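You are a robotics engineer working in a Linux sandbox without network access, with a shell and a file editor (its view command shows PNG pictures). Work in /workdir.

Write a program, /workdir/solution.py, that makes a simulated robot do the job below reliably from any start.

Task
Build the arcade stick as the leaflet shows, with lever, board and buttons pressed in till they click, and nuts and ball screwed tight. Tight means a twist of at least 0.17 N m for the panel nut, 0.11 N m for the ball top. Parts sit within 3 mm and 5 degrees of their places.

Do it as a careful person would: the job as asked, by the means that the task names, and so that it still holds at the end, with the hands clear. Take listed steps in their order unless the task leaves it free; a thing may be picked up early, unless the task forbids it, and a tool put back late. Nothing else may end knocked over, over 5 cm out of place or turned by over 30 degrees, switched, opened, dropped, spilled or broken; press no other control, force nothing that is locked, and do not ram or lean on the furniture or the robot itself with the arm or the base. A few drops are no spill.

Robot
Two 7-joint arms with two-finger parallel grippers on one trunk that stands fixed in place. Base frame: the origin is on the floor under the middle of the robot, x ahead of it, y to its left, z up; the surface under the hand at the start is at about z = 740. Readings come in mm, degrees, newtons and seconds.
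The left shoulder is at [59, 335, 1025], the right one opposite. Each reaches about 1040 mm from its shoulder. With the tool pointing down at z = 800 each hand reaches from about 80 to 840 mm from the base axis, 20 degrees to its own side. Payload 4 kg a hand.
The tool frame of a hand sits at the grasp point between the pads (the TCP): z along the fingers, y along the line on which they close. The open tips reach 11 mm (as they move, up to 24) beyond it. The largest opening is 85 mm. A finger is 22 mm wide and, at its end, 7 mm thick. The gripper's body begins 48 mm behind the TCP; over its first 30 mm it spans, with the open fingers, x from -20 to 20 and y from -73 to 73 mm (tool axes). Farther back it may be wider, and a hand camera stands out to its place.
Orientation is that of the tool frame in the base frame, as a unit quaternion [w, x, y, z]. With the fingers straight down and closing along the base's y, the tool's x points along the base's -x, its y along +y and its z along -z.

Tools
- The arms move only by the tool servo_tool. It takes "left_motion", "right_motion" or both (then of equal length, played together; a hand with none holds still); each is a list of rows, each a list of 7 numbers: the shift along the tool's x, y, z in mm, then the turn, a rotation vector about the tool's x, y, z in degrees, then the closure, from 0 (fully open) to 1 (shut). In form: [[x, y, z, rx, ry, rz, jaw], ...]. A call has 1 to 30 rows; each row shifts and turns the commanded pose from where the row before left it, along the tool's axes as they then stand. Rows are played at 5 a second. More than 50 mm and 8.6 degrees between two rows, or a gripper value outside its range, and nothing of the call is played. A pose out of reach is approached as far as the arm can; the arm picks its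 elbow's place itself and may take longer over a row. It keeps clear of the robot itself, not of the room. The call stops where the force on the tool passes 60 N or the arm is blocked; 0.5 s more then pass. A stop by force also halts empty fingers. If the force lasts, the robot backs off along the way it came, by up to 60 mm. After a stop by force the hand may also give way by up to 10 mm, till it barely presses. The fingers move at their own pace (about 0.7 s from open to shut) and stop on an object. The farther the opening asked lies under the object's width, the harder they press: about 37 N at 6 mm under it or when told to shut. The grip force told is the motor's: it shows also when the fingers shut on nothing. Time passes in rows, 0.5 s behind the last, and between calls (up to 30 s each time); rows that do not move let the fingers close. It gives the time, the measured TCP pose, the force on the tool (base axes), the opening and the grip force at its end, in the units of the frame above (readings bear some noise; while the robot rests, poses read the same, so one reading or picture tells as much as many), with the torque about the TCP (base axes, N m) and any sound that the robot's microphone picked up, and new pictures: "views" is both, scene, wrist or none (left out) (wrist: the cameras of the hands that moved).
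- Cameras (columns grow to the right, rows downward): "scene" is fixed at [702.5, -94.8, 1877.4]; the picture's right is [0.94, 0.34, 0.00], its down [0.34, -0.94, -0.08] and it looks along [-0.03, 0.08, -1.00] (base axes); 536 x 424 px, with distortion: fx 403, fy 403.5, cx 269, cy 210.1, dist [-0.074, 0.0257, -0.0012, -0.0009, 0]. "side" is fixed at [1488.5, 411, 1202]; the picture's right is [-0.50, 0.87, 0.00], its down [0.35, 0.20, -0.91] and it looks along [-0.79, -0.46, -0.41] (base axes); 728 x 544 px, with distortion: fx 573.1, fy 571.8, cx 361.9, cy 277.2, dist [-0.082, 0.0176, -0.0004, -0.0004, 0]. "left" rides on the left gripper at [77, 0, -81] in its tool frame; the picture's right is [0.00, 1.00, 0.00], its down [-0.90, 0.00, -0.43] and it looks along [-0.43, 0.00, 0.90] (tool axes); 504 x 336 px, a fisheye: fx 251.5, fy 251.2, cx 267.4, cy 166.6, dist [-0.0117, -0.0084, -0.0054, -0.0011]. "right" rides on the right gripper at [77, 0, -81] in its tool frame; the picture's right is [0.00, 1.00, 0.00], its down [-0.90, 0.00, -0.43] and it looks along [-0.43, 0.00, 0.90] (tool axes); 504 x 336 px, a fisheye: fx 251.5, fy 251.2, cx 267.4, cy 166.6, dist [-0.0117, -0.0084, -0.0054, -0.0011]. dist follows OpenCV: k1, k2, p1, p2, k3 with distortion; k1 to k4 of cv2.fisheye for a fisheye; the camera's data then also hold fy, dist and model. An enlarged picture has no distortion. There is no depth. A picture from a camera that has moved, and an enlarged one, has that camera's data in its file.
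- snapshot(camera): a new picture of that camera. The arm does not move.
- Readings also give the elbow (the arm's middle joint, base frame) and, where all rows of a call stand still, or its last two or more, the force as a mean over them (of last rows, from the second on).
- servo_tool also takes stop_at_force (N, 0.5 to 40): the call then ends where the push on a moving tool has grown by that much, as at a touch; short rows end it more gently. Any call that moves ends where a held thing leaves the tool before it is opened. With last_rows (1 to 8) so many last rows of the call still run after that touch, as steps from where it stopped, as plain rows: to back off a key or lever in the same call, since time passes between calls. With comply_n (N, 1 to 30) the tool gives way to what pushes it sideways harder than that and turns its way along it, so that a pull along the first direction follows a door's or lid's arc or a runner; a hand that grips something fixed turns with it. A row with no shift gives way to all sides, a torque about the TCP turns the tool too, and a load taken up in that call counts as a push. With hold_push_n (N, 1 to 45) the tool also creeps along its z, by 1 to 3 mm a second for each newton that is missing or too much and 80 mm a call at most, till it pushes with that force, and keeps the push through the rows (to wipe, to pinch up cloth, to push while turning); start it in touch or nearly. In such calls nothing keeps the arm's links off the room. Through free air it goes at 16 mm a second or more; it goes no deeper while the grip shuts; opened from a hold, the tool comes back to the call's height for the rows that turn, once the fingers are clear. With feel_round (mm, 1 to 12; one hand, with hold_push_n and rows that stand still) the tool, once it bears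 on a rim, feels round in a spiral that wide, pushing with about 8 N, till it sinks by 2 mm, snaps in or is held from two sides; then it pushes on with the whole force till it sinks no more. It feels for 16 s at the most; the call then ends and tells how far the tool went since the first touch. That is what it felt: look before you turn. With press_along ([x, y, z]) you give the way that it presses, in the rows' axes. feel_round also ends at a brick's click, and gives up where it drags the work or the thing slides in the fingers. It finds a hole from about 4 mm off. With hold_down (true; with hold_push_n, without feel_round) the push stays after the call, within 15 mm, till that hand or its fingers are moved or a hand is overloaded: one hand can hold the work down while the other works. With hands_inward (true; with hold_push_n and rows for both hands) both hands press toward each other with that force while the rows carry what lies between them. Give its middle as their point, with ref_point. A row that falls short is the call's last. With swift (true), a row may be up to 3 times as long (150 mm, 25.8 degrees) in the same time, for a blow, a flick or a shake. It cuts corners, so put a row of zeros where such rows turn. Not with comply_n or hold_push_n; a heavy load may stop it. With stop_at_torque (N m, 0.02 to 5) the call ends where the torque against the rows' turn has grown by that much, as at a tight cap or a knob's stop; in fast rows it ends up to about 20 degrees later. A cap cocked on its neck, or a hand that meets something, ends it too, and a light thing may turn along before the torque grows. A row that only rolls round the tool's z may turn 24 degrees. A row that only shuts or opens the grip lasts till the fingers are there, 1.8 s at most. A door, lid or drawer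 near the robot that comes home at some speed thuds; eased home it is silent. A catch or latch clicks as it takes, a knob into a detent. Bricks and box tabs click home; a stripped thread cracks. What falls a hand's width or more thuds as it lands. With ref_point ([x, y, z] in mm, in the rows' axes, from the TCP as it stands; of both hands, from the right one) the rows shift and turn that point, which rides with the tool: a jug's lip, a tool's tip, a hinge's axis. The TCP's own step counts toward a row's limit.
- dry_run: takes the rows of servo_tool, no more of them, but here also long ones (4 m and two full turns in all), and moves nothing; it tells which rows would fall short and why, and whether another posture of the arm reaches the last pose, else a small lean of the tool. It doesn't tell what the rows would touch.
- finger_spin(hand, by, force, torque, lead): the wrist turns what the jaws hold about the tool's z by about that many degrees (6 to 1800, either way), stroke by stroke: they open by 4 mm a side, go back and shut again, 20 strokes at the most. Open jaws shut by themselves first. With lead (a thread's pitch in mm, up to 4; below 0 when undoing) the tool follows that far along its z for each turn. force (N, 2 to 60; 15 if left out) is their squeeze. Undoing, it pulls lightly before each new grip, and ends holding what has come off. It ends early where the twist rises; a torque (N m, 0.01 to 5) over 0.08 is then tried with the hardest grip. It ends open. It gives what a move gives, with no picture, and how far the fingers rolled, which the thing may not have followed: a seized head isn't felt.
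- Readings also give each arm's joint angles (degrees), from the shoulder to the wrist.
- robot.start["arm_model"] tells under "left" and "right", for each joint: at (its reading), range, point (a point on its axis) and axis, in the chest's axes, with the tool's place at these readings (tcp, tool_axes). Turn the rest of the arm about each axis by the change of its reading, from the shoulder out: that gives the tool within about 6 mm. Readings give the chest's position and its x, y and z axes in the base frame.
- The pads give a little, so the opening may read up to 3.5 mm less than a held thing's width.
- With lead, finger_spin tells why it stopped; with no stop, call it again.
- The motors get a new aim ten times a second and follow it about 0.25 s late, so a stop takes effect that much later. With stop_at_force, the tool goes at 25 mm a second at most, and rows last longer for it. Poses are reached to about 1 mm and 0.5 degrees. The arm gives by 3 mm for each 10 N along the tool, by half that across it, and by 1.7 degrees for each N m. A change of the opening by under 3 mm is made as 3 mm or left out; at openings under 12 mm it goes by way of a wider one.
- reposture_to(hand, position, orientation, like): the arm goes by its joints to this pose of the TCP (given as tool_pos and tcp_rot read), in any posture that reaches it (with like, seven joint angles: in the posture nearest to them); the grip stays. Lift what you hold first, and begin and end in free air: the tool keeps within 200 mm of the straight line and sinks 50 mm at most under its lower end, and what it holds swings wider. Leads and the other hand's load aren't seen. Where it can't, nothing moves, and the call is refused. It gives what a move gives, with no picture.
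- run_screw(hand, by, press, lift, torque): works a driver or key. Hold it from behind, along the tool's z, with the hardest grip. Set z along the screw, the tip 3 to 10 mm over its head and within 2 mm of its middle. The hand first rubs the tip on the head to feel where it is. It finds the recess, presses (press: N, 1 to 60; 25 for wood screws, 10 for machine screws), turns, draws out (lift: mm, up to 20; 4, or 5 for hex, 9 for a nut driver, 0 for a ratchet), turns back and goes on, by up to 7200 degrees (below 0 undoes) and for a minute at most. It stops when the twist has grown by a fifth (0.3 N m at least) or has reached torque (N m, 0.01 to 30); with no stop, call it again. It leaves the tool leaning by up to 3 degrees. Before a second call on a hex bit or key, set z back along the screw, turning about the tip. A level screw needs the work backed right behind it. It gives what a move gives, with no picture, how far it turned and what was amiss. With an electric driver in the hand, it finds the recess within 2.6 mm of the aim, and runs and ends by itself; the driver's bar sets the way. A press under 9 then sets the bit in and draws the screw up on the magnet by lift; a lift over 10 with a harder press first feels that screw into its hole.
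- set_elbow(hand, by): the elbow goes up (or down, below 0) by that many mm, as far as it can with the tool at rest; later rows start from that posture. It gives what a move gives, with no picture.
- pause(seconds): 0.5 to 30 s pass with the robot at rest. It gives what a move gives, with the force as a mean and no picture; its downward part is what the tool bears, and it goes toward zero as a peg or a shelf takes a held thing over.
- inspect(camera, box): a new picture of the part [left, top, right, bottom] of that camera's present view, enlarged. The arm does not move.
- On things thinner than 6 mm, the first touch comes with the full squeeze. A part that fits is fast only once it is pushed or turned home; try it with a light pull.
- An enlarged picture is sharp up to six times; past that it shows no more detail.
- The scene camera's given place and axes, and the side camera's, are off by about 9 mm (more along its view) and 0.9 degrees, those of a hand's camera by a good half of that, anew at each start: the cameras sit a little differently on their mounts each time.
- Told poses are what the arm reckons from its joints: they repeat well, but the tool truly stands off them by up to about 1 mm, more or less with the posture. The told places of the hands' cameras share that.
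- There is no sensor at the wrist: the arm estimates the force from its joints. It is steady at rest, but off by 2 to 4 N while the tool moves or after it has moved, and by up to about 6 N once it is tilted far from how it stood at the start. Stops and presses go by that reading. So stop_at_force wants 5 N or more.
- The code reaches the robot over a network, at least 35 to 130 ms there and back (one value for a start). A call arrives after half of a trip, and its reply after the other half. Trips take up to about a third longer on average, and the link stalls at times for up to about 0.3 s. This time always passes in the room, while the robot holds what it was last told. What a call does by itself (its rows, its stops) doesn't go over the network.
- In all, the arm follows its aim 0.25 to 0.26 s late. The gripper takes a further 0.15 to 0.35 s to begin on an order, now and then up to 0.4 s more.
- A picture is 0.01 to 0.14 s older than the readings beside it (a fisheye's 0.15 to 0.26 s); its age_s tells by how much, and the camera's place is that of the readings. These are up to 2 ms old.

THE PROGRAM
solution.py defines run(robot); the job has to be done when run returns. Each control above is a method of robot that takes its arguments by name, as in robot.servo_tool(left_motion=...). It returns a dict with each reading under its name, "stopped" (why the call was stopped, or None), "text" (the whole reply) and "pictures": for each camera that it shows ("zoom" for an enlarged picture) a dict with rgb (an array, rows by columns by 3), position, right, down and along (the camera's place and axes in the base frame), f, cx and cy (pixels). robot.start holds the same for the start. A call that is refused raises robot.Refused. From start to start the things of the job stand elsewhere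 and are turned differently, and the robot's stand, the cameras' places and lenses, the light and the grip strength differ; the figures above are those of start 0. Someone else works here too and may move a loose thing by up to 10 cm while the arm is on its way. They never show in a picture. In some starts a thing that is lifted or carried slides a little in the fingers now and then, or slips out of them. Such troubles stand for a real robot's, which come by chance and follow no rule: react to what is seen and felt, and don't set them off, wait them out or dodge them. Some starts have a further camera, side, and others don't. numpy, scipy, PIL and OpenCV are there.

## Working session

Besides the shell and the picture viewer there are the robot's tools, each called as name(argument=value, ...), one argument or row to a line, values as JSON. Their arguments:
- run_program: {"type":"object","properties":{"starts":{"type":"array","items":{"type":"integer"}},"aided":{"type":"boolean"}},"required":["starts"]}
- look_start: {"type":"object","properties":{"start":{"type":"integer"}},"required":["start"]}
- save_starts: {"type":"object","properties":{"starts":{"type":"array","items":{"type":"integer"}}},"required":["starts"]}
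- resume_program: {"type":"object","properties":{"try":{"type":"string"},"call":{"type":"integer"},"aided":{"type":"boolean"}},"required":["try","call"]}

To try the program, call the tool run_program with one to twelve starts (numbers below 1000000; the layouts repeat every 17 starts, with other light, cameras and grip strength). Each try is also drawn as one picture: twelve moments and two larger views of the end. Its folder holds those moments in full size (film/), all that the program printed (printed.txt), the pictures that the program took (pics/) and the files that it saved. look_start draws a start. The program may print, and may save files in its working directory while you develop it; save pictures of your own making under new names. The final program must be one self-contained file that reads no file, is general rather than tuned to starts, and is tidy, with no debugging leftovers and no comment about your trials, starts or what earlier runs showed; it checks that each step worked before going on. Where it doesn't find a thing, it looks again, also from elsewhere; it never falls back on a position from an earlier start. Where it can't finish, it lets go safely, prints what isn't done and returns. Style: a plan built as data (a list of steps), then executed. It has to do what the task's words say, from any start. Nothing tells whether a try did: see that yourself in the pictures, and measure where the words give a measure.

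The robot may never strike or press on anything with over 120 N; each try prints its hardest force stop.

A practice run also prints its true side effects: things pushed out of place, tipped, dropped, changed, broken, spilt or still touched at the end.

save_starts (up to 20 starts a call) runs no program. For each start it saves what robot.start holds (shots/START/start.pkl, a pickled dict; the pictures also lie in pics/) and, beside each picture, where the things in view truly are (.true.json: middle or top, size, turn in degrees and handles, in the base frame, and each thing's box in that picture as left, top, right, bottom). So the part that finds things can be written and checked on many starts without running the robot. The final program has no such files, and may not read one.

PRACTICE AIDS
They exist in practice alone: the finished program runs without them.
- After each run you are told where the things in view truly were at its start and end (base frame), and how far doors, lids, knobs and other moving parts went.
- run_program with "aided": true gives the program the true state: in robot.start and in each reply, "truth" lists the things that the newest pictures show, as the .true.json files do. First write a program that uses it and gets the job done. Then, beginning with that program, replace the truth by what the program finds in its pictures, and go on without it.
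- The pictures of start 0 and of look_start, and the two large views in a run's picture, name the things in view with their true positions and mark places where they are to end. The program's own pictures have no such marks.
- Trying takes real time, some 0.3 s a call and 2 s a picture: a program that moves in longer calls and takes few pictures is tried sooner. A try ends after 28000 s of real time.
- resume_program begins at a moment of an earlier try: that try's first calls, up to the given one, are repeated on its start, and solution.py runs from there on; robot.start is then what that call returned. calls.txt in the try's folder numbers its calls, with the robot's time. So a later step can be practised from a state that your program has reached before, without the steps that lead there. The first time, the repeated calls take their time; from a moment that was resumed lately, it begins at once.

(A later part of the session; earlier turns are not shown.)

```bash
cd /workdir && cat src/f_hand.py src/g_sight.py
```

```text
# ---------------------------------------------------------------- the hands

SPAN = (262.0, 726.0)
STAND = 125.0


class Trouble(Exception):
    """A step didn't go as it should."""


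def tip(opening):
    """How far the fingertips reach beyond the TCP."""
    return math.sqrt(57 ** 2 - (opening / 2 - 5.5) ** 2) - 32.8


def hand_spheres(opening):
    """The gripper and its camera as spheres (x, y, z, r) in the tool frame."""
    h, t = opening / 2, tip(opening)
    half = [(x, h + 1, t - 1, 1) for x in (-10, 10)] + [(x, h + 6, t - 1, 1) for x in (-10, 10)]
    half += [(x, h + 3.5, t - z, 3.5) for x in (-7.5, 0, 7.5) for z in (3.5, 11, 19, 27, 34)]
    half += [(x, h + 9, t - z, 4) for x in (-4, 4) for z in (10, 19, 28)]
    half += [(x, h + y, t - 48, 11) for x in (-7, 7) for y in (7, 17)]
    half += [(x, 44 + opening / 5.3, -70, 13) for x in (-6, 6)]
    half += [(0, 22, -68, 20), (-41, 10, -84, 16), (52, 25, -131, 23)]
    rest = [(0, 0, -68, 20), (80, 0, -87, 25), (50, 0, -100, 22), (0, 0, -100, 41), (0, 0, -130, 43)]
    rest += [(0, 0, z, 48) for z in (-165, -205, -245, -280)]
    return np.array(half + [(x, -y, z, r) for x, y, z, r in half] + rest, float)


def gripper(opening):
    """What the fingers hide from the hand's camera."""
    h, t = opening / 2, tip(opening)
    side = [((-11, h, t - 38), (11, h + 7.5, t)), ((-8, h, t - 38), (8, h + 13, t - 8)), ((-19.5, h - 2, t - 62), (19.5, h + 30, t - 38))]
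    other = [((a[0], -b[1], a[2]), (b[0], -a[1], b[2])) for a, b in side]
    return Solid(boxes=side + other + [((-20, -60, -100), (20, 60, -48))])


def placed(poses, spheres):
    return np.einsum("...ij,nj->...ni", poses[..., :3, :3], spheres[:, :3]) + poses[..., None, :3, 3]


class Way:
    """Tool poses that follow each other, the first in free air; note says what they are for."""

    def __init__(self, poses, cost=0.0, note=None, hand=None, posture=None):
        self.poses, self.cost, self.note, self.hand, self.posture = poses, cost, note, hand, posture


class Hand:
    def __init__(self, robot, name, readings):
        self.robot, self.name, self.readings = robot, name, readings
        chest = frame(np.array(readings["chest axes"], float).T, readings["chest position"])
        self.arm = Kinematics(readings["arm_model"][name], chest)
        self.opening = min(85.0, self.width)
        self.load = self.hold = self.grip = None
        self.lens = readings["pictures"][name]
        self.mount = inverse(self.pose) @ Shot(self.lens).told
        self.fix = np.eye(4)
        self.aim, self.parked, self.sounds = self.pose, False, []

    # readings

    def read(self, key):
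        return self.readings[f"{self.name}_{key}"]

    @property
    def pose(self):
        w, x, y, z = self.read("tcp_rot")
        return frame(Rotation.from_quat([x, y, z, w]).as_matrix(), self.read("tool_pos"))

    @property
    def joints(self):
        return np.array(self.read("joint angles"), float)

    @property
    def force(self):
        return np.array(self.read("ft_force"), float)

    @property
    def width(self):
        return float(self.read("width"))

    # what it can do

    def spheres(self):
        """The hand's spheres with points all over its load."""
        own = hand_spheres(min(85.0, self.width))
        if self.load is None:
            return own
        cloud = self.load.solid.cloud
        axes = [np.linspace(a, b, 2 + int((b - a) / 25)) for a, b in zip(cloud.min(0), cloud.max(0))]
        points = np.vstack([cloud[::1 + len(cloud) // 50], list(itertools.product(*axes))])
        points = points[self.load.solid.distance(points) < 1]
        return np.vstack([own, np.c_[apply(self.hold, points), np.zeros(len(points))]])

    def arm_room(self, points, bodies):
        s = np.linspace(0.1, 1, 10)[:, None]
        links = np.concatenate([points[:, None, a] + s * (points[:, None, b] - points[:, None, a]) for a, b in ((1, 3), (3, 5))], 1)
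        radii = np.r_[[54] * 9, 64, [50] * 9, 58]
        return np.minimum(clearance(bodies, links, radii), (links[..., 2] - radii).min(1) - TABLE)

    def feasible(self, ways, bodies, opening, roll=0):
        """Yields the ways that the arm can follow clear of the bodies, about the cheapest first."""
        ways = [w for w in ways if all(SPAN[0] < s < SPAN[1] for s in self.arm.span(np.array(w.poses)))]
        if not ways:
            return
        spheres, goals = hand_spheres(opening), np.array([w.poses for w in ways])
        spheres = np.vstack([spheres @ flat(0, 0, 0, a) for a in np.linspace(-roll, roll, 1 + 2 * math.ceil(roll / 30))])
        centres, radii = placed(goals, spheres), spheres[:, 3]
        free = ((centres[..., 2] - radii).min((1, 2)) > TABLE + 0.5) & ((centres[..., 0] - radii).min((1, 2)) > STAND)
        room = np.full(len(ways), -1.0)
        room[free] = clearance(bodies, centres[free], radii).min(1)
        stretch = np.maximum(self.arm.span(goals).max(1) - 670, 0)
        cost = np.array([w.cost for w in ways]) + 12 / (1 + np.maximum(room, 0)) + stretch / 20
        order = [i for i in np.argsort(cost, kind="stable") if room[i] > 0]
        for first in range(0, len(order), 16):
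            batch = np.array(order[first:first + 16])
            index, Q = self.arm.postures(goals[batch, -1])
            index, extra = batch[index], np.zeros(len(Q))
            for k in reversed(range(goals.shape[1])):
                if not len(Q):
                    break
                Q, good = self.arm.solve(goals[index, k], Q)
                points, slack = self.arm.chain(Q)[1], self.arm.slack(Q)
                room = self.arm_room(points, bodies)
                extra = np.maximum(extra, 20 / (3 + np.maximum(room, 0)) + 20 / np.maximum(slack, 1))
                good &= (room > 0) & (slack > 5) & (np.abs(Q[:, 6]) < max(45, 170 - roll))
                index, Q, extra = index[good], Q[good], extra[good]
            total = cost[index] + extra + np.abs(Q[:, 2]) / 60 + np.abs(Q - self.joints).max(1) / 90
            ranked = np.argsort(total)
            for i in ranked[np.sort(np.unique(index[ranked], return_index=True)[1])]:
                yield Way(ways[index[i]].poses, total[i], ways[index[i]].note, self, Q[i])

    def route(self, goal, bodies):
        """Postures that lead to the goal clear of the bodies, lifting the arm at the shoulder where it must."""
        spheres = self.spheres()

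        def room(Q):
            T, points, _ = self.arm.chain(Q)
            centres, radii = placed(T, spheres), spheres[:, 3]
            return np.min([clearance(bodies, centres, radii), (centres[..., 2] - radii).min(1) - TABLE,
                           self.arm_room(points, bodies) + 10], 0)

        def leg(a, b):
            return room(np.linspace(a, b, 2 + int(np.abs(b - a).max() / 2.5)))

        need = min(15.0, room([self.joints, goal]).min() - 1.5)
        lifts = (0, 5, 10, 18, 30, 45, 60)
        for up, down in sorted(((a, b) for a in lifts for b in lifts), key=lambda pair: sum(pair) + 4 * np.count_nonzero(pair)):
            stops = [self.joints, self.joints - up * np.eye(7)[1], goal - down * np.eye(7)[1], goal]
            if all(leg(stops[i], stops[i + 1]).min() >= need for i in (1, 0, 2)):
                return stops
        raise Trouble(f"the {self.name} arm finds no free way")

    # moving

    def call(self, control, **arguments):
        reply = getattr(self.robot, control)(**arguments)
        self.readings.update({key: value for key, value in reply.items() if key != "pictures"})
        self.sounds += [reply["heard"]] if reply.get("heard") else []
        if self.load and self.width < 2.5:
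            thing, self.load, self.aim = self.load, None, self.pose
            thing.pose = None
            raise Trouble(f"the {thing.name} is not between the fingers")
        return reply

    def travel(self, posture, pose, bodies):
        """Goes by the joints to a posture, whose tool pose is given."""
        stops, self.parked = self.route(posture, bodies), False
        vias = []
        for a, b in zip(stops, stops[1:]):
            pieces = math.ceil(np.abs(b - a)[:6].max() / 55)
            vias += [a + (b - a) * (i + 1) / pieces for i in range(pieces)]
        vias = vias[:-1] + [posture]
        for q in vias:
            T = pose if q is posture else self.arm.chain(q)[0][0]
            x, y, z, w = Rotation.from_matrix(T[:3, :3]).as_quat().tolist()
            reply = self.call("reposture_to", hand=self.name, position=T[:3, 3].tolist(), orientation=[w, x, y, z],
                              like=q.tolist())
            self.aim = self.pose if reply["stopped"] else T
            if reply["stopped"]:
                raise Trouble(f"the {self.name} arm stopped on its way: {reply['stopped']}")

    def play(self, poses, still=0, **options):
        """Goes through the poses, a row each, and stays for some rows more."""
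        jaw = 1 - self.opening / 85
        steps = [inverse(a) @ b for a, b in zip([self.aim] + poses, poses)]
        rows = [[*S[:3, 3].tolist(), *rotvec(S).tolist(), jaw] for S in steps] + [[0.0] * 6 + [jaw]] * still
        for first in range(0, len(rows), 30):
            reply = self.call("servo_tool", **{self.name + "_motion": rows[first:first + 30]}, **options)
            if reply["stopped"]:
                break
        self.aim = self.pose if reply["stopped"] or "hold_push_n" in options else ([self.aim] + poses)[-1]
        return reply

    def move(self, goal, pace=20.0, still=0, **options):
        """A straight move of pace mm a row."""
        shift, turn = gap(self.aim, goal)
        return self.play(glide(self.aim, goal, max(1, math.ceil(max(shift, 3.5 * turn) / pace))), still, **options)

    def roll(self, by, bodies):
        """Turns the last joint alone."""
        self.travel(self.joints + by * np.eye(7)[6], self.aim @ flat(0, 0, 0, by * self.arm.roll_sense), bodies)

    def open_to(self, opening):
        self.opening = float(np.clip(opening, 0, 85))
        return self.play([], 1)

    def release(self, opening):
        """Leaves the load where it is."""
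        self.load.pose, self.load = self.pose @ self.hold, None
        self.open_to(opening)

    def look(self, P=None, half=60.0):
        """A picture from the hand's camera: the whole view, or what lies within half mm of P, enlarged."""
        self.play([], 1)
        if P is None:
            shot = Shot(self.call("snapshot", camera=self.name)["pictures"][self.name], self.fix)
        else:
            whole = Shot(self.lens)
            whole.pose = self.pose @ self.mount @ self.fix
            r = np.clip(half * whole.scale(P), 30, whole.size.min() / 2 - 1)
            uv = np.clip(whole.project(P), r, whole.size - r - 1)
            picture = self.call("inspect", camera=self.name, box=np.r_[uv - r, uv + r].round().astype(int).tolist())
            shot = Shot(picture["pictures"]["zoom"], self.fix)
            shot = Shot(reduced(picture["pictures"]["zoom"], min(1.0, 3.0 / shot.scale(P))), self.fix)
        shot.blockers = [(gripper(self.width), self.pose)] + (self.load.bodies(self.pose @ self.hold) if self.load else [])
        return shot


# ---------------------------------------------------------------- finding things

SURE, CLEAR = 0.24, 0.4
CAP = np.array([0.0, 0.0, 27.0])


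def colour_share(shot, thing, T):
    """How much of its silhouette has the thing's colour, and how little of what is just round it."""
    solid, tint = thing.kind.solid, tints(shot)[thing.colour]
    hull = cv2.convexHull(shot.project(apply(T, solid.cloud)).astype(np.float32))[:, 0]
    middle = shot.project(apply(T, solid.middle))
    inside = (middle + (hull - middle) * np.array([0.35, 0.55, 0.7, 0.85])[:, None, None]).reshape(-1, 2)
    around = hull + unit(hull - middle) * 5 * shot.scale(apply(T, solid.middle))
    share = min(1.0, shot.colours(inside, tint).mean() / (0.5 if thing.kind in (BUTTON, BALL, SMALL, NUT) else 0.25))
    return float(share * (1 - shot.colours(around, tint).mean() * (thing.colour in BUTTON_HOLES)))


def resting(kind, rest, spot, step=None):
    """The poses of a kind that rests so with its middle over a spot."""
    period = 360 if rest == "lying" else kind.period
    step = step or np.clip(600 / kind.solid.radius, 6, 20)
    lie = kind.rests[rest]
    lie = shifted(lie, -apply(lie, kind.solid.middle) * (1, 1, 0))
    return [flat(*spot, yaw) @ lie for yaw in np.linspace(0, period, max(1, math.ceil(period / step)), endpoint=False)]


def fit_resting(shot, solid, poses, reach, turns=True, tries=3):
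    """The best of the poses, slid and turned on the surface that they rest on: (agreement, pose)."""
    best = 0.0, poses[0]
    for _, T in search(shot, solid, poses, reach)[:tries]:
        step = min(4.0, 200 / solid.radius)
        for near in (15.0, 4.0) if reach > 30 else (4.0,):
            options = [turned(T, Z * step * k, apply(T, solid.middle)) for k in (range(-2, 3) if turns else [0])]
            T = (search(shot, solid, options, near) or [(0, T)])[0][1]
        T = refine([shot], solid, T, [4, 4, 0, 0, 0, 4 * turns])
        best = max(best, (agreement(shot, solid, T), T), key=lambda pair: pair[0])
    return best


def case_facing(shot, T):
    """The case's outline is the same after half a turn; its studs, pegs and brackets are not."""
    options = [T, T @ flat(0, 0, 0, 180)]
    return max(options, key=lambda T: sum(score for score, _ in search(shot, CASE_MARKS, [T], 4)))


def round_spots(view, inner, outer, count):
    """Pixels of a top view that edges run round at about these radii."""
    dx, dy = np.meshgrid(*[np.arange(-outer, outer + 1.0)] * 2)
    r2 = np.maximum(dx * dx + dy * dy, 1)
    ring = (r2 >= inner ** 2) * (r2 <= outer ** 2) / r2 ** 1.5
    field = edge_field(view, 1.0)[1:-1, 1:-1]
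    heat = sum(cv2.filter2D(field[..., k], -1, np.float32(ring * lobes), borderType=cv2.BORDER_CONSTANT)
               for k, lobes in enumerate((dx * dx - dy * dy, 2 * dx * dy)))
    heat = cv2.GaussianBlur(heat, (0, 0), 2.0) * (view.hidden == 0)
    spots = []
    while len(spots) < count:
        v, u = np.unravel_index(heat.argmax(), heat.shape)
        spots.append(np.array([u, v], float))
        cv2.circle(heat, (int(u), int(v)), outer + 4, -1, -1)
    return spots


def sightings(view, thing, spots, floor):
    """How well the thing fits at each of the spots that have its colour: (score, pose) pairs."""
    kind, out = thing.kind, []
    patch = np.dstack(np.meshgrid(*[np.linspace(-0.5, 0.5, 9) * kind.solid.radius] * 2))
    for uv in spots:
        if view.colours(uv + patch, tints(view)[thing.colour]).mean() > (0.03 if kind is SLEEVE else 0.15):
            for rest, lie in kind.rests.items():
                height = apply(lie, kind.solid.middle)[2]
                poses = resting(kind, rest, view.on_plane(uv, floor + height) - height * Z)
                score, T = fit_resting(view, kind.solid, poses, 0.65 * kind.solid.radius, len(poses) > 1)
                out.append((score * colour_share(view, thing, T) * (1 if rest == kind.usual else 0.8), T))
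    return out


def large_sighting(view, thing):
    kind = thing.kind
    if kind is LEAFLET:
        poses = [flat(x, y, TABLE, yaw) @ kind.rests["upright"]
                 for x in range(450, 900, 100) for y in range(-400, 100, 100) for yaw in range(-28, 22, 7)]
        poses = [T for _, T in search(view, kind.solid, poses, 70)[:20]]
        return fit_resting(view, kind.solid, poses, 39)
    if thing.solid is not kind.solid:
        poses = [turned(thing.pose, Z * a, thing.middle) for a in range(-40, 41, 4)]
        return fit_resting(view, thing.solid, [T for _, T in search(view, thing.solid, poses, 150)[:5]], 39)
    poses = [T for _, T in search(view, kind.solid, resting(kind, "upright", (750, 50, TABLE)), 480)[:10]]
    score, T = fit_resting(view, kind.solid, poses, 39)
    return score, case_facing(view, T) if kind is CASE else T


def identify(view, things, floor=TABLE):
    """Gives each thing the best place in a top view that no other has a better claim to: {thing: pose}."""
    found = {}

    def claim(thing, score, T):
        if score > SURE and thing not in found and view.shows(view.project(apply(T, thing.kind.solid.middle))):
            found[thing] = T
            view.hide(silhouette(view, thing.solid, T, 3.0))

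    for thing in [t for kind in (LEAFLET, PANEL, CASE) for t in things if t.kind is kind]:
        claim(thing, *large_sighting(view, thing))
    for kinds, inner, outer, count in (((LEVER, BOARD), 14, 32, 30), ((BUTTON, BALL, SMALL, NUT, COVER, SLEEVE), 5, 19, 34)):
        group, seen = [t for t in things if t.kind in kinds], {}
        spots = round_spots(view, inner, outer, count) if group else []
        for thing in group:
            if thing.name not in seen:
                seen[thing.name] = sightings(view, thing, spots, floor)
        for score, T, thing in sorted(((*pair, t) for t in group for pair in seen[t.name]), key=lambda c: -c[0]):
            claim(thing, score, T)
    return found


def adjust_camera(observations, marks, looseness, spread):
    """Finds how a camera sits off its told pose, from (shot, mark's index, pixel) observations of level marks.

    looseness: by how many mm the marks may be off; spread: the same for the camera, in mm and degrees.
    Gives the camera's correction, the marks, and by how much each observation misses.
    """
    def model(x):
        return frame(rot(x[3:6] * spread[3:]), x[:3] * spread[:3]), marks + looseness * x[6:].reshape(-1, 2) @ [X, Y]

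    def misses(x):
        fix, P = model(x)
        for shot, _, _ in observations:
            shot.pose = shot.told @ fix
        return np.array([(shot.project(P[i]) - uv) / (0.6 if shot.fisheye else 0.35) for shot, i, uv in observations])

    x, weights = np.zeros(6 + 2 * len(marks)), np.ones((len(observations), 1))
    for width in (12, 6, 3, 2, 2):
        x = least_squares(lambda x: np.r_[x, (misses(x) * weights).ravel()], x, max_nfev=4).x
        miss = np.linalg.norm(misses(x), axis=1)
        weights = 1 / np.sqrt(1 + (miss[:, None] / width) ** 2)
    return *model(x), miss


def mark_sightings(shots, marks, places, reach):
    """Where the pictures show the caps of standing buttons that are expected at these places."""
    out = []
    for shot in shots:
        for i, (thing, P) in enumerate(zip(marks, places)):
            ray = unit(P - shot.eye)
            if shot.shows(shot.project(P), 20) and min(-ray[2], ray @ shot.pose[:3, 2]) > 0.7:
                _, T = fit_resting(shot, BUTTON.solid, [frame(p=P - CAP)], reach, False)
                T = refine([shot], BUTTON.solid, T, [4, 4, 4, 0, 0, 0])
                if agreement(shot, BUTTON.solid, T) * colour_share(shot, thing, T) > 0.4:
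                    out.append((shot, i, shot.project(apply(T, CAP))))
    return out
```

```bash
cd /workdir && cat src/h_bench.py src/i_carry.py
```

```text
# ---------------------------------------------------------------- what lies where

HOVER = 70.0
WRIST_SPREAD, SCENE_SPREAD = np.array([3, 3, 5, 0.4, 0.4, 0.4]), np.array([6, 6, 10, 0.7, 0.7, 0.7])
UNSEEN = [(Solid(boxes=[((250, -650, TABLE), (1200, 300, 1010))]), np.eye(4))]


class Bench:
    """The two hands, the things on the table, and the cameras that tell where these are."""

    def __init__(self, robot):
        self.robot, readings = robot, dict(robot.start)
        self.hands = [Hand(robot, name, readings) for name in ("left", "right")]
        self.things = kit()
        self.leaflet, self.case = self.things[:2]
        self.scene_fix, self.overview, self.table = np.eye(4), None, None
        self.leaflet_home = None

    def bodies(self, *but):
        """What stands in the way."""
        if self.leaflet.pose is None:
            return UNSEEN
        but += tuple(hand.load for hand in self.hands)
        return [body for thing in self.things if thing.pose is not None and thing not in but for body in thing.bodies()]

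    # getting about

    def park(self, hand):
        """Puts a hand aside, out of the other's way and of the scene camera's sight."""
        if not hand.parked:
            side = 1 if hand.name == "left" else -1
            way = next(hand.feasible([Way([tool_pose((270, side * 630, 1110), side * 55)])], [], 85))
            hand.travel(way.posture, way.poses[0], self.bodies())
            hand.parked = True

    def go(self, way):
        """Takes a way's hand to where the way begins."""
        for other in self.hands:
            if other is not way.hand:
                self.park(other)
        way.hand.travel(way.posture, way.poses[0], self.bodies())

    # the scene camera

    def photograph(self):
        for hand in self.hands:
            self.park(hand)
        whole = self.robot.snapshot(camera="scene")["pictures"]["scene"]
        size = np.array(whole["rgb"].shape[1::-1])
        tile = size // 3 + 6
        corners = [(size - tile) * ij // 2 for ij in np.ndindex(3, 3)]
        self.overview = [whole] + [self.robot.inspect(camera="scene", box=np.r_[c, c + tile].tolist())["pictures"]["zoom"]
                                   for c in corners]

    def table_view(self):
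        """The last overview as seen straight down, with what is out of the arms' reach hidden."""
        whole, *tiles = [Shot(picture, self.scene_fix) for picture in self.overview]
        view = top_view(whole, tiles, (170, -700), (1250, 620), TABLE)
        P = view.on_plane(np.dstack(np.meshgrid(*map(np.arange, view.size))), TABLE)
        reach = np.min([np.hypot(*(P - hand.arm.shoulder)[..., :2].T).T for hand in self.hands], 0)
        view.hide(((reach > 1120) | (P[..., 0] < 190)).astype(np.uint8))
        return view

    def loose(self):
        return [thing for thing in self.things if not thing.fitted and thing not in [hand.load for hand in self.hands]]

    def survey(self):
        found = identify(self.table_view(), self.loose())
        for thing in self.loose():
            thing.pose = found.get(thing, thing.pose if thing in (self.leaflet, self.case) else None)

    # the cameras' true places

    def calibrate(self, hand):
        """Finds how the hand's camera sits, by looking at standing buttons from all round. Gives where these are."""
        marks = [t for t in self.things if t.kind is BUTTON and t.pose is not None and t.rest == "upright"]
        P = np.array([apply(t.pose, CAP) for t in marks])
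        crowd = np.exp(-(np.linalg.norm(P[:, None] - P, axis=2) / 150) ** 2).sum(1)
        ways = [Way([tool_pose(p + Z * height, yaw) for height in (125, 34)], 6 * (t.colour == "yellow") - 2 * crowd[i], i)
                for i, (t, p) in enumerate(zip(marks, P)) for yaw in range(0, 360, 45)]
        way = next(hand.feasible(ways, self.bodies(), 85, roll=125))
        self.go(way)
        hand.open_to(85)
        shots = []
        for by in (-120, 120, 120):
            hand.roll(by, self.bodies())
            shots.append(hand.look())
        hand.fix, P, _ = adjust_camera(mark_sightings(shots, marks, P, 50), P, 25.0, WRIST_SPREAD)
        for height, rolls in ((125, (0, -120, -120)), (34, (0, 120, 120))):
            hand.move(frame(hand.aim[:3, :3], P[way.note] + Z * height))
            for by in rolls:
                if by:
                    hand.roll(by, self.bodies())
                shots.append(hand.look(P[way.note], 35))
        hand.move(backed(hand.aim, 90))
        for reach in (12, 4, 3):
            seen = mark_sightings(shots, marks, P, reach)
            hand.fix, P, misses = adjust_camera(seen, P, 25.0, WRIST_SPREAD)
        count = np.bincount([i for (_, i, _), miss in zip(seen, misses) if miss < 4], minlength=len(marks))
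        return [(thing, p) for thing, p, n in zip(marks, P, count) if n > 1]

    def get_bearings(self):
        """Finds all things and how the three cameras sit."""
        for hand in self.hands:
            hand.move(shifted(hand.aim, Z * max(0, 1070 - hand.pose[2, 3])), 30)
        self.photograph()
        self.survey()
        marks = [mark for hand in self.hands for mark in self.calibrate(hand)]
        scene = Shot(self.overview[0])
        seen = [(scene, i, scene.project(apply(thing.pose, CAP))) for i, (thing, _) in enumerate(marks)]
        self.scene_fix = adjust_camera(seen, np.array([p for _, p in marks]), 0.1, SCENE_SPREAD)[0]
        self.survey()
        feet = [apply(T, solid.cloud) for solid, T in self.bodies(self.leaflet)]
        self.table = cv2.convexHull(np.float32(np.vstack(feet)[:, :2]))

    # the hands' cameras

    def locate(self, hand, thing, reach=25.0):
        """Measures a thing that rests on the table from where the hand stands."""
        solid = thing.solid
        shot = hand.look(thing.middle, solid.radius + reach + 8) if solid.radius < 70 else hand.look()
        period = 360 if thing.rest == "lying" else thing.kind.period
        turns = np.arange(-2, 3) * 2 if solid.radius > 70 else wrap(np.arange(0, period, 7.5), period) if period else [0]
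        poses = [turned(thing.pose, Z * a, thing.middle) for a in turns]
        score, T = fit_resting(shot, solid, poses, reach, len(poses) > 1, 5)
        if score < CLEAR or thing.kind is BUTTON and colour_share(shot, thing, T) < 0.3:
            trace("lost", thing.name, score, shot=shot, items=[(solid, T)])
            raise Trouble(f"the {thing.name} is not where it was")
        if solid.radius > 70:
            T = refine([shot], solid, T, [3, 3, 3, 0, 0, 1])
        trace("locate", thing.name, score, T[:3, 3] - thing.pose[:3, 3], gap(T, thing.pose)[1], shot=shot, items=[(solid, T)])
        thing.pose = shifted(T, Z * (thing.pose[2, 3] - T[2, 3]))
        return T

    def locate_seat(self, hand, point):
        """Measures the case, most exactly round this point of it."""
        case = self.case
        T = self.locate(hand, case, 12)
        P = apply(T, point)
        shot = hand.look(P, 50)
        T = refine([shot], case.solid, T, [1, 1, 0, 0, 0, 0.05], pivot=P)
        trace("seat", agreement(shot, case.solid, T), apply(T, point) - P, T[:2, 3], bearing(T[:3, 0]), shot=shot, items=[(case.solid, T)])
        case.pose = shifted(T, Z * (TABLE - T[2, 3]))

    def check_load(self, hand):
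        """Measures how the held thing sits between the fingers. Tells whether it was seen well."""
        solid, T = hand.load.solid, hand.pose @ hand.hold
        large = solid.radius > 70
        shot = hand.look() if large else hand.look(apply(T, solid.middle), solid.radius + 14)
        shot.blockers = shot.blockers[:1]
        axes, grip = hand.pose[:3, :3], apply(T, hand.grip.point)
        poses = [turned(T, axes[:, 1] * a, grip) for a in np.array([0, -1, 1, -2, 2]) * (3 if large else 8)]
        found = search(shot, solid, poses, 8, (X, Y) if large else (axes[:, 1], axes[:, 2]))
        freedom = [3, 2, 3, 3, 4, 3] if large else [1, 0.5, 4, 1, 5, 1]
        fits = [refine([shot], solid, start, freedom, axes, grip) for start in [T] + [T for _, T in found[:2]]]
        scores = [agreement(shot, solid, T) for T in fits]
        best = int(np.argmax(np.add(scores, [0.05, 0, 0][:len(scores)])))
        hold = inverse(hand.pose) @ fits[best]
        trace("load", hand.load.name, np.array(scores), apply(hold, hand.grip.point) - apply(hand.hold, hand.grip.point), rotvec(hold @ inverse(hand.hold)), shot=shot, items=[(solid, fits[best])])
        if scores[best] > CLEAR:
            sunk = (apply(hold, hand.grip.point) - apply(hand.hold, hand.grip.point))[2]
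            hand.hold = shifted(hold, -Z * sunk * (abs(sunk) < 2.5))
        return scores[best] > CLEAR


# ---------------------------------------------------------------- taking things and putting them down

LEANS = (0, 12, 24, 33, 42, 50, 57, 63, 68, -15, -28)


def hole_holds(panel, grip):
    """Ways to dip a corner of each fingertip into two holes of the panel and pinch the web between them."""
    ways, depth = [], grip.bite
    for side, lean in itertools.product((90, -90), (32, 37, 42)):
        yaw, slope = bearing(panel.pose[:3, :3] @ grip.closing) + side, math.tan(math.radians(lean))
        ahead = min(depth / slope, 22 * math.hypot(1, slope) - depth * slope)
        corner = apply(panel.pose, grip.point) - heading(yaw) * (ahead - depth * slope) / 2 - depth * Z
        T = tool_pose(corner, yaw, lean) @ frame(p=(11, 0, -tip(26)))
        ways.append(Way([shifted(T, Z * up) for up in (100, 25, 0)], abs(grip.point[0]) / 12, grip))
    return ways


def holds(thing, grip, leans):
    """Ways to take hold of a thing, as it lies, with a grip; that is their note."""
    if thing.kind is PANEL:
        return hole_holds(thing, grip)
    if grip.closing is not None:
        across = thing.pose[:3, :3] @ grip.closing
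        step = 90 if thing.kind.period == 90 and thing.rest == "upright" else 180
        yaws = bearing(across) + 90 + np.arange(0, 360, step) if abs(across[2]) < 0.2 else []
    else:
        yaws = bearing(thing.pose[:3, 2]) + np.array([0, 180]) if thing.rest == "lying" else range(0, 360, 15)
    ways, spheres = [], hand_spheres(grip.opening)
    for yaw, lean in itertools.product(yaws, leans):
        T = backed(tool_pose(apply(thing.pose, grip.point), yaw, lean), tip(grip.width) - grip.bite)
        short = max(0, TABLE + 3.4 - apply(T, [(x, 0, tip(grip.width)) for x in (-11, 11)])[:, 2].min())
        T = shifted(T, short * (Z + 0.7 * T[:3, 2] * (1, 1, 0)))
        ways.append(Way([shifted(backed(T, HOVER - 20), Z * 20), backed(T, 30), T], abs(lean) / 12, grip))
    if not ways:
        return ways
    room = clearance(thing.bodies(), placed(np.array([way.poses for way in ways]), spheres), spheres[:, 3]).min(1)
    return [way for way, free in zip(ways, room > 1) if free]


def landings(hold, poses, costs=None, rise=HOVER):
    """Ways to bring a thing that is held so down onto each of the poses; each note is that pose."""
    back = inverse(hold)
    return [Way([shifted(T @ back, Z * up) for up in (rise, rise / 3, 0)], 0 if costs is None else costs[i], T)
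            for i, T in enumerate(poses)]


def cheapest(ways):
    return min((way for way in ways if way), key=lambda way: way.cost, default=None)


class Carrier(Bench):
    """Takes things, and moves them to where they can be taken better."""

    def best_way(self, hands, ways, opening, but=(), roll=0):
        return cheapest(next(hand.feasible(ways, self.bodies(*but), opening, roll), None) for hand in hands)

    def take(self, way, thing):
        """Looks at the thing, takes it the given way and lifts it. Doesn't where it lies other than was planned."""
        hand, grip, planned = way.hand, way.note, thing.pose
        self.go(way)
        hand.open_to(85)
        self.locate(hand, thing)
        change = thing.pose @ inverse(planned)
        hover, near, goal = [change @ T for T in way.poses]
        if gap(goal, way.poses[-1])[0] > 10 or gap(thing.pose, planned)[1] > 10:
            return False
        hand.open_to(grip.opening)
        hand.move(near)
        if hand.move(goal, 5, 1, stop_at_force=12)["stopped"]:
            hand.move(hover)
            raise Trouble(f"the fingers met something at the {thing.name}")
        hand.open_to(0)
        trace("took", thing.name, hand.width, grip.width)
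        if not 0.45 * grip.width < hand.width < grip.width + 3:
            hand.open_to(grip.opening)
            hand.move(hover)
            raise Trouble(f"the fingers missed the {thing.name}")
        hold = inverse(hand.pose) @ thing.pose
        hand.load, hand.grip, hand.hold = thing, grip, shifted(hold, -Y * apply(hold, grip.point)[1])
        hand.move(shifted(hand.aim, Z * max(HOVER, hover[2, 3] - goal[2, 3])), 12)
        return True

    def put(self, way):
        """Sets the load down the given way and leaves it."""
        hand, thing = way.hand, way.hand.load
        self.go(way)
        self.check_load(hand)
        goal = way.note @ inverse(hand.hold)
        hand.move(shifted(goal, Z * 15))
        hand.move(shifted(goal, -Z * 8), 3, 1, stop_at_force=7)
        hand.release(hand.grip.opening)
        thing.pose = way.note
        hand.move(backed(hand.aim, 35), 10)
        hand.move(shifted(hand.aim, Z * 45))

    def free_spots(self, thing, hands, reserved=(), count=14):
        """Spots of the table with room for the thing, handy for these hands: (spot, cost) pairs, the best first."""
        grid = np.array([(x, y, TABLE) for x in range(240, 800, 15) for y in range(-450, 450, 15)], float)
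        grid = grid[[cv2.pointPolygonTest(self.table, p[:2].tolist(), False) > 0 for p in grid]]
        home = [] if self.leaflet_home is None else self.leaflet.bodies(self.leaflet_home)
        room = clearance([*self.bodies(thing), *home, *reserved], (grid + Z * 10)[:, None], 45.0) + 45 - thing.kind.solid.radius
        far = np.array([np.linalg.norm((grid - hand.arm.shoulder)[:, :2], axis=1) for hand in hands])
        cost = np.where(room > 10, 120 / np.maximum(room, 1), np.inf) + (np.maximum(far - 620, 0) + np.maximum(380 - far, 0)).min(0) / 15
        cost[((far > 700) | (far < 300)).all(0)] = np.inf
        spots = []
        while len(spots) < count and np.isfinite(cost.min()):
            i = cost.argmin()
            spots.append((grid[i], cost[i]))
            cost = np.where(np.linalg.norm(grid - grid[i], axis=1) < 45, np.inf, cost)
        return spots

    def plan_move(self, thing, rest, spots, but=()):
        """The best pair of ways to take the thing and set it down resting so on one of the spots, or None."""
        lie = resting(thing.kind, rest, (0, 0, 0), 360)[0]
        poses = [flat(*spot, yaw) @ lie for spot, _ in spots for yaw in range(0, 360, 30)]
        costs = np.repeat([cost for _, cost in spots], 12)
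        grips = [(grip, 0) for grip in thing.kind.grips] + [(grip, 4) for grip in thing.kind.pinches if rest == thing.rest]
        pairs = []
        for grip, extra in grips:
            ways = []
            for way in holds(thing, grip, LEANS):
                after = lie @ inverse(thing.pose) @ way.poses[-1]
                lean = math.degrees(math.atan2(after[2, 0], -after[2, 2]))
                if abs(after[2, 1]) < 0.2 and -36 < lean < 70:
                    ways.append(Way(way.poses, way.cost + extra + abs(lean) / 12, grip))
            for hand in self.hands:
                for way in itertools.islice(hand.feasible(ways, self.bodies(thing, *but), grip.opening), 3):
                    hold = inverse(way.poses[-1]) @ thing.pose
                    down = self.best_way([hand], landings(hold, poses, costs), grip.opening, [thing])
                    if down:
                        pairs.append((way.cost + down.cost, way, down))
                        break
        return min(pairs, key=lambda pair: pair[0])[1:] if pairs else None

    def plan_stage(self, thing, hands, reserved=(), but=()):
        """Ways to move the thing a step towards standing upright within easy reach of one of these hands, or None."""
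        spots = self.free_spots(thing, hands, reserved)
        rests = ["lying"] if thing.rest == "inverted" else dict.fromkeys(["upright", thing.rest])
        return next(filter(None, (self.plan_move(thing, rest, spots, but) for rest in rests)), None)

    def stage(self, thing, hands, reserved=()):
        """Moves the thing so; where no arm gets at it, moves something out of the way instead."""
        near = [other for other in self.loose() if other is not thing and other.pose is not None
                and other.solid.radius < 70 and np.linalg.norm(other.middle - thing.middle) < 170]
        near.sort(key=lambda other: np.linalg.norm(other.middle - thing.middle))
        plan = self.plan_stage(thing, hands, reserved)
        if plan:
            return self.shift(thing, *plan)
        if self.plan_stage(thing, hands, reserved, near):
            needed = list(near)
            for other in reversed(near):
                if self.plan_stage(thing, hands, reserved, [t for t in needed if t is not other]):
                    needed.remove(other)
            for other in needed:
                plan = self.plan_stage(other, self.hands, [*reserved, (Solid(sphere=150), frame(p=thing.middle))])
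                if plan:
                    return self.shift(other, *plan)
        self.shift_easel(thing, lambda: self.plan_stage(thing, hands, reserved, near))

    def shift(self, thing, way, down):
        trace("stage", thing.name, way.hand.name, way.note[2], way.poses[-1][:3, 2], down.poses[-1][:3, 2], down.note[:3, 3])
        if self.take(way, thing):
            self.put(self.best_way([way.hand], landings(way.hand.hold, [down.note]), way.note.opening) or down)

    # things that are slid, not lifted

    def plan_slide(self, thing, goal, pinches, but=()):
        """The best way to pinch a thing at one of these tool poses in its own frame and slide it to the goal."""
        path = [between(thing.pose, goal, s) for s in np.linspace(0, 1, 5)]
        ways = []
        for P, cost in pinches:
            held = [T @ P for T in path]
            ways.append(Way([backed(held[0], HOVER), *held, backed(held[-1], HOVER)], cost, goal))
        return self.best_way(self.hands, ways, 40, [thing, *but])

    def slide(self, way, thing):
        hand, pinch = way.hand, inverse(thing.pose) @ way.poses[1]
        self.go(way)
        if thing is self.case:
            hand.open_to(85)
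            self.locate(hand, thing)
        hand.open_to(40)
        hand.move(backed(thing.pose @ pinch, 45))
        if hand.move(thing.pose @ pinch, 5, 1, stop_at_force=10)["stopped"]:
            hand.move(backed(hand.aim, HOVER))
            raise Trouble(f"the fingers met something at the {thing.name}")
        hand.open_to(0)
        trace("pinched", thing.name, hand.width, hand.force)
        if 1 < hand.width < 7:
            shift, turn = gap(thing.pose, way.note)
            path = [between(thing.pose, way.note, s) for s in np.linspace(0, 1, 2 + int(shift / 5 + turn / 2))]
            hand.play([shifted(T @ pinch, Z) for T in path], 1, stop_at_force=30)
            T = hand.pose @ inverse(pinch)
            thing.pose = flat(*T[:2, 3], TABLE, bearing(T[:3, 0])) @ thing.kind.rests["upright"]
        hand.open_to(40)
        hand.move(backed(hand.aim, HOVER), 10)
        if gap(thing.pose, way.note)[0] > 10:
            raise Trouble(f"the {thing.name} did not slide")
        if thing is self.case:
            hand.open_to(85)
            self.locate(hand, thing, 35)

    def shift_easel(self, thing, helps):
        """Slides the leaflet's easel a little away, by as much as helps to get at the thing."""
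        now = self.leaflet.pose
        home = now if self.leaflet_home is None else self.leaflet_home
        for turn in (0, -15):
            self.leaflet.pose = goal = turned(shifted(home, -Y * 50), Z * turn, home[:3, 3] - Y * 130)
            worth = (gap(goal, now)[0] > 12 or gap(goal, now)[1] > 5) and helps()
            self.leaflet.pose = now
            way = worth and self.plan_slide(self.leaflet, goal, EASEL_PINCHES)
            if way:
                self.leaflet_home = home
                return self.slide(way, self.leaflet)
        raise Trouble(f"no arm can get at the {thing.name}")


def edge_pinch(point, across, down, lean, depth):
    """The tool pose that pinches an edge at a point, the tips depth past it, leaning in the wall's plane."""
    R = np.column_stack([np.cross(across, down), across, down]) @ rot(Y * lean)
    return backed(frame(R, point), tip(4) - depth)


EASEL_PINCHES = [(edge_pinch((x, -1.5, 305), side * Y, -Z, lean, 24), abs(x) / 12 + abs(lean) / 20)
                 for x in (-70, -40, -10) for side in (1, -1) for lean in (-35, -18, 0, 18, 35)]
CASE_PINCHES = [(edge_pinch((x, y, RIM), side * across, -Z, lean, 21), math.hypot(x, y) / 30 + abs(lean) / 10)
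                for x, y, across in [(x, y, Y) for x in (-50, 0, 50) for y in (-83.5, 83.5)] + [(-128.5, 0, X), (128.5, 0, X)]
                for side in (1, -1) for lean in (-20, 0, 20)]
```

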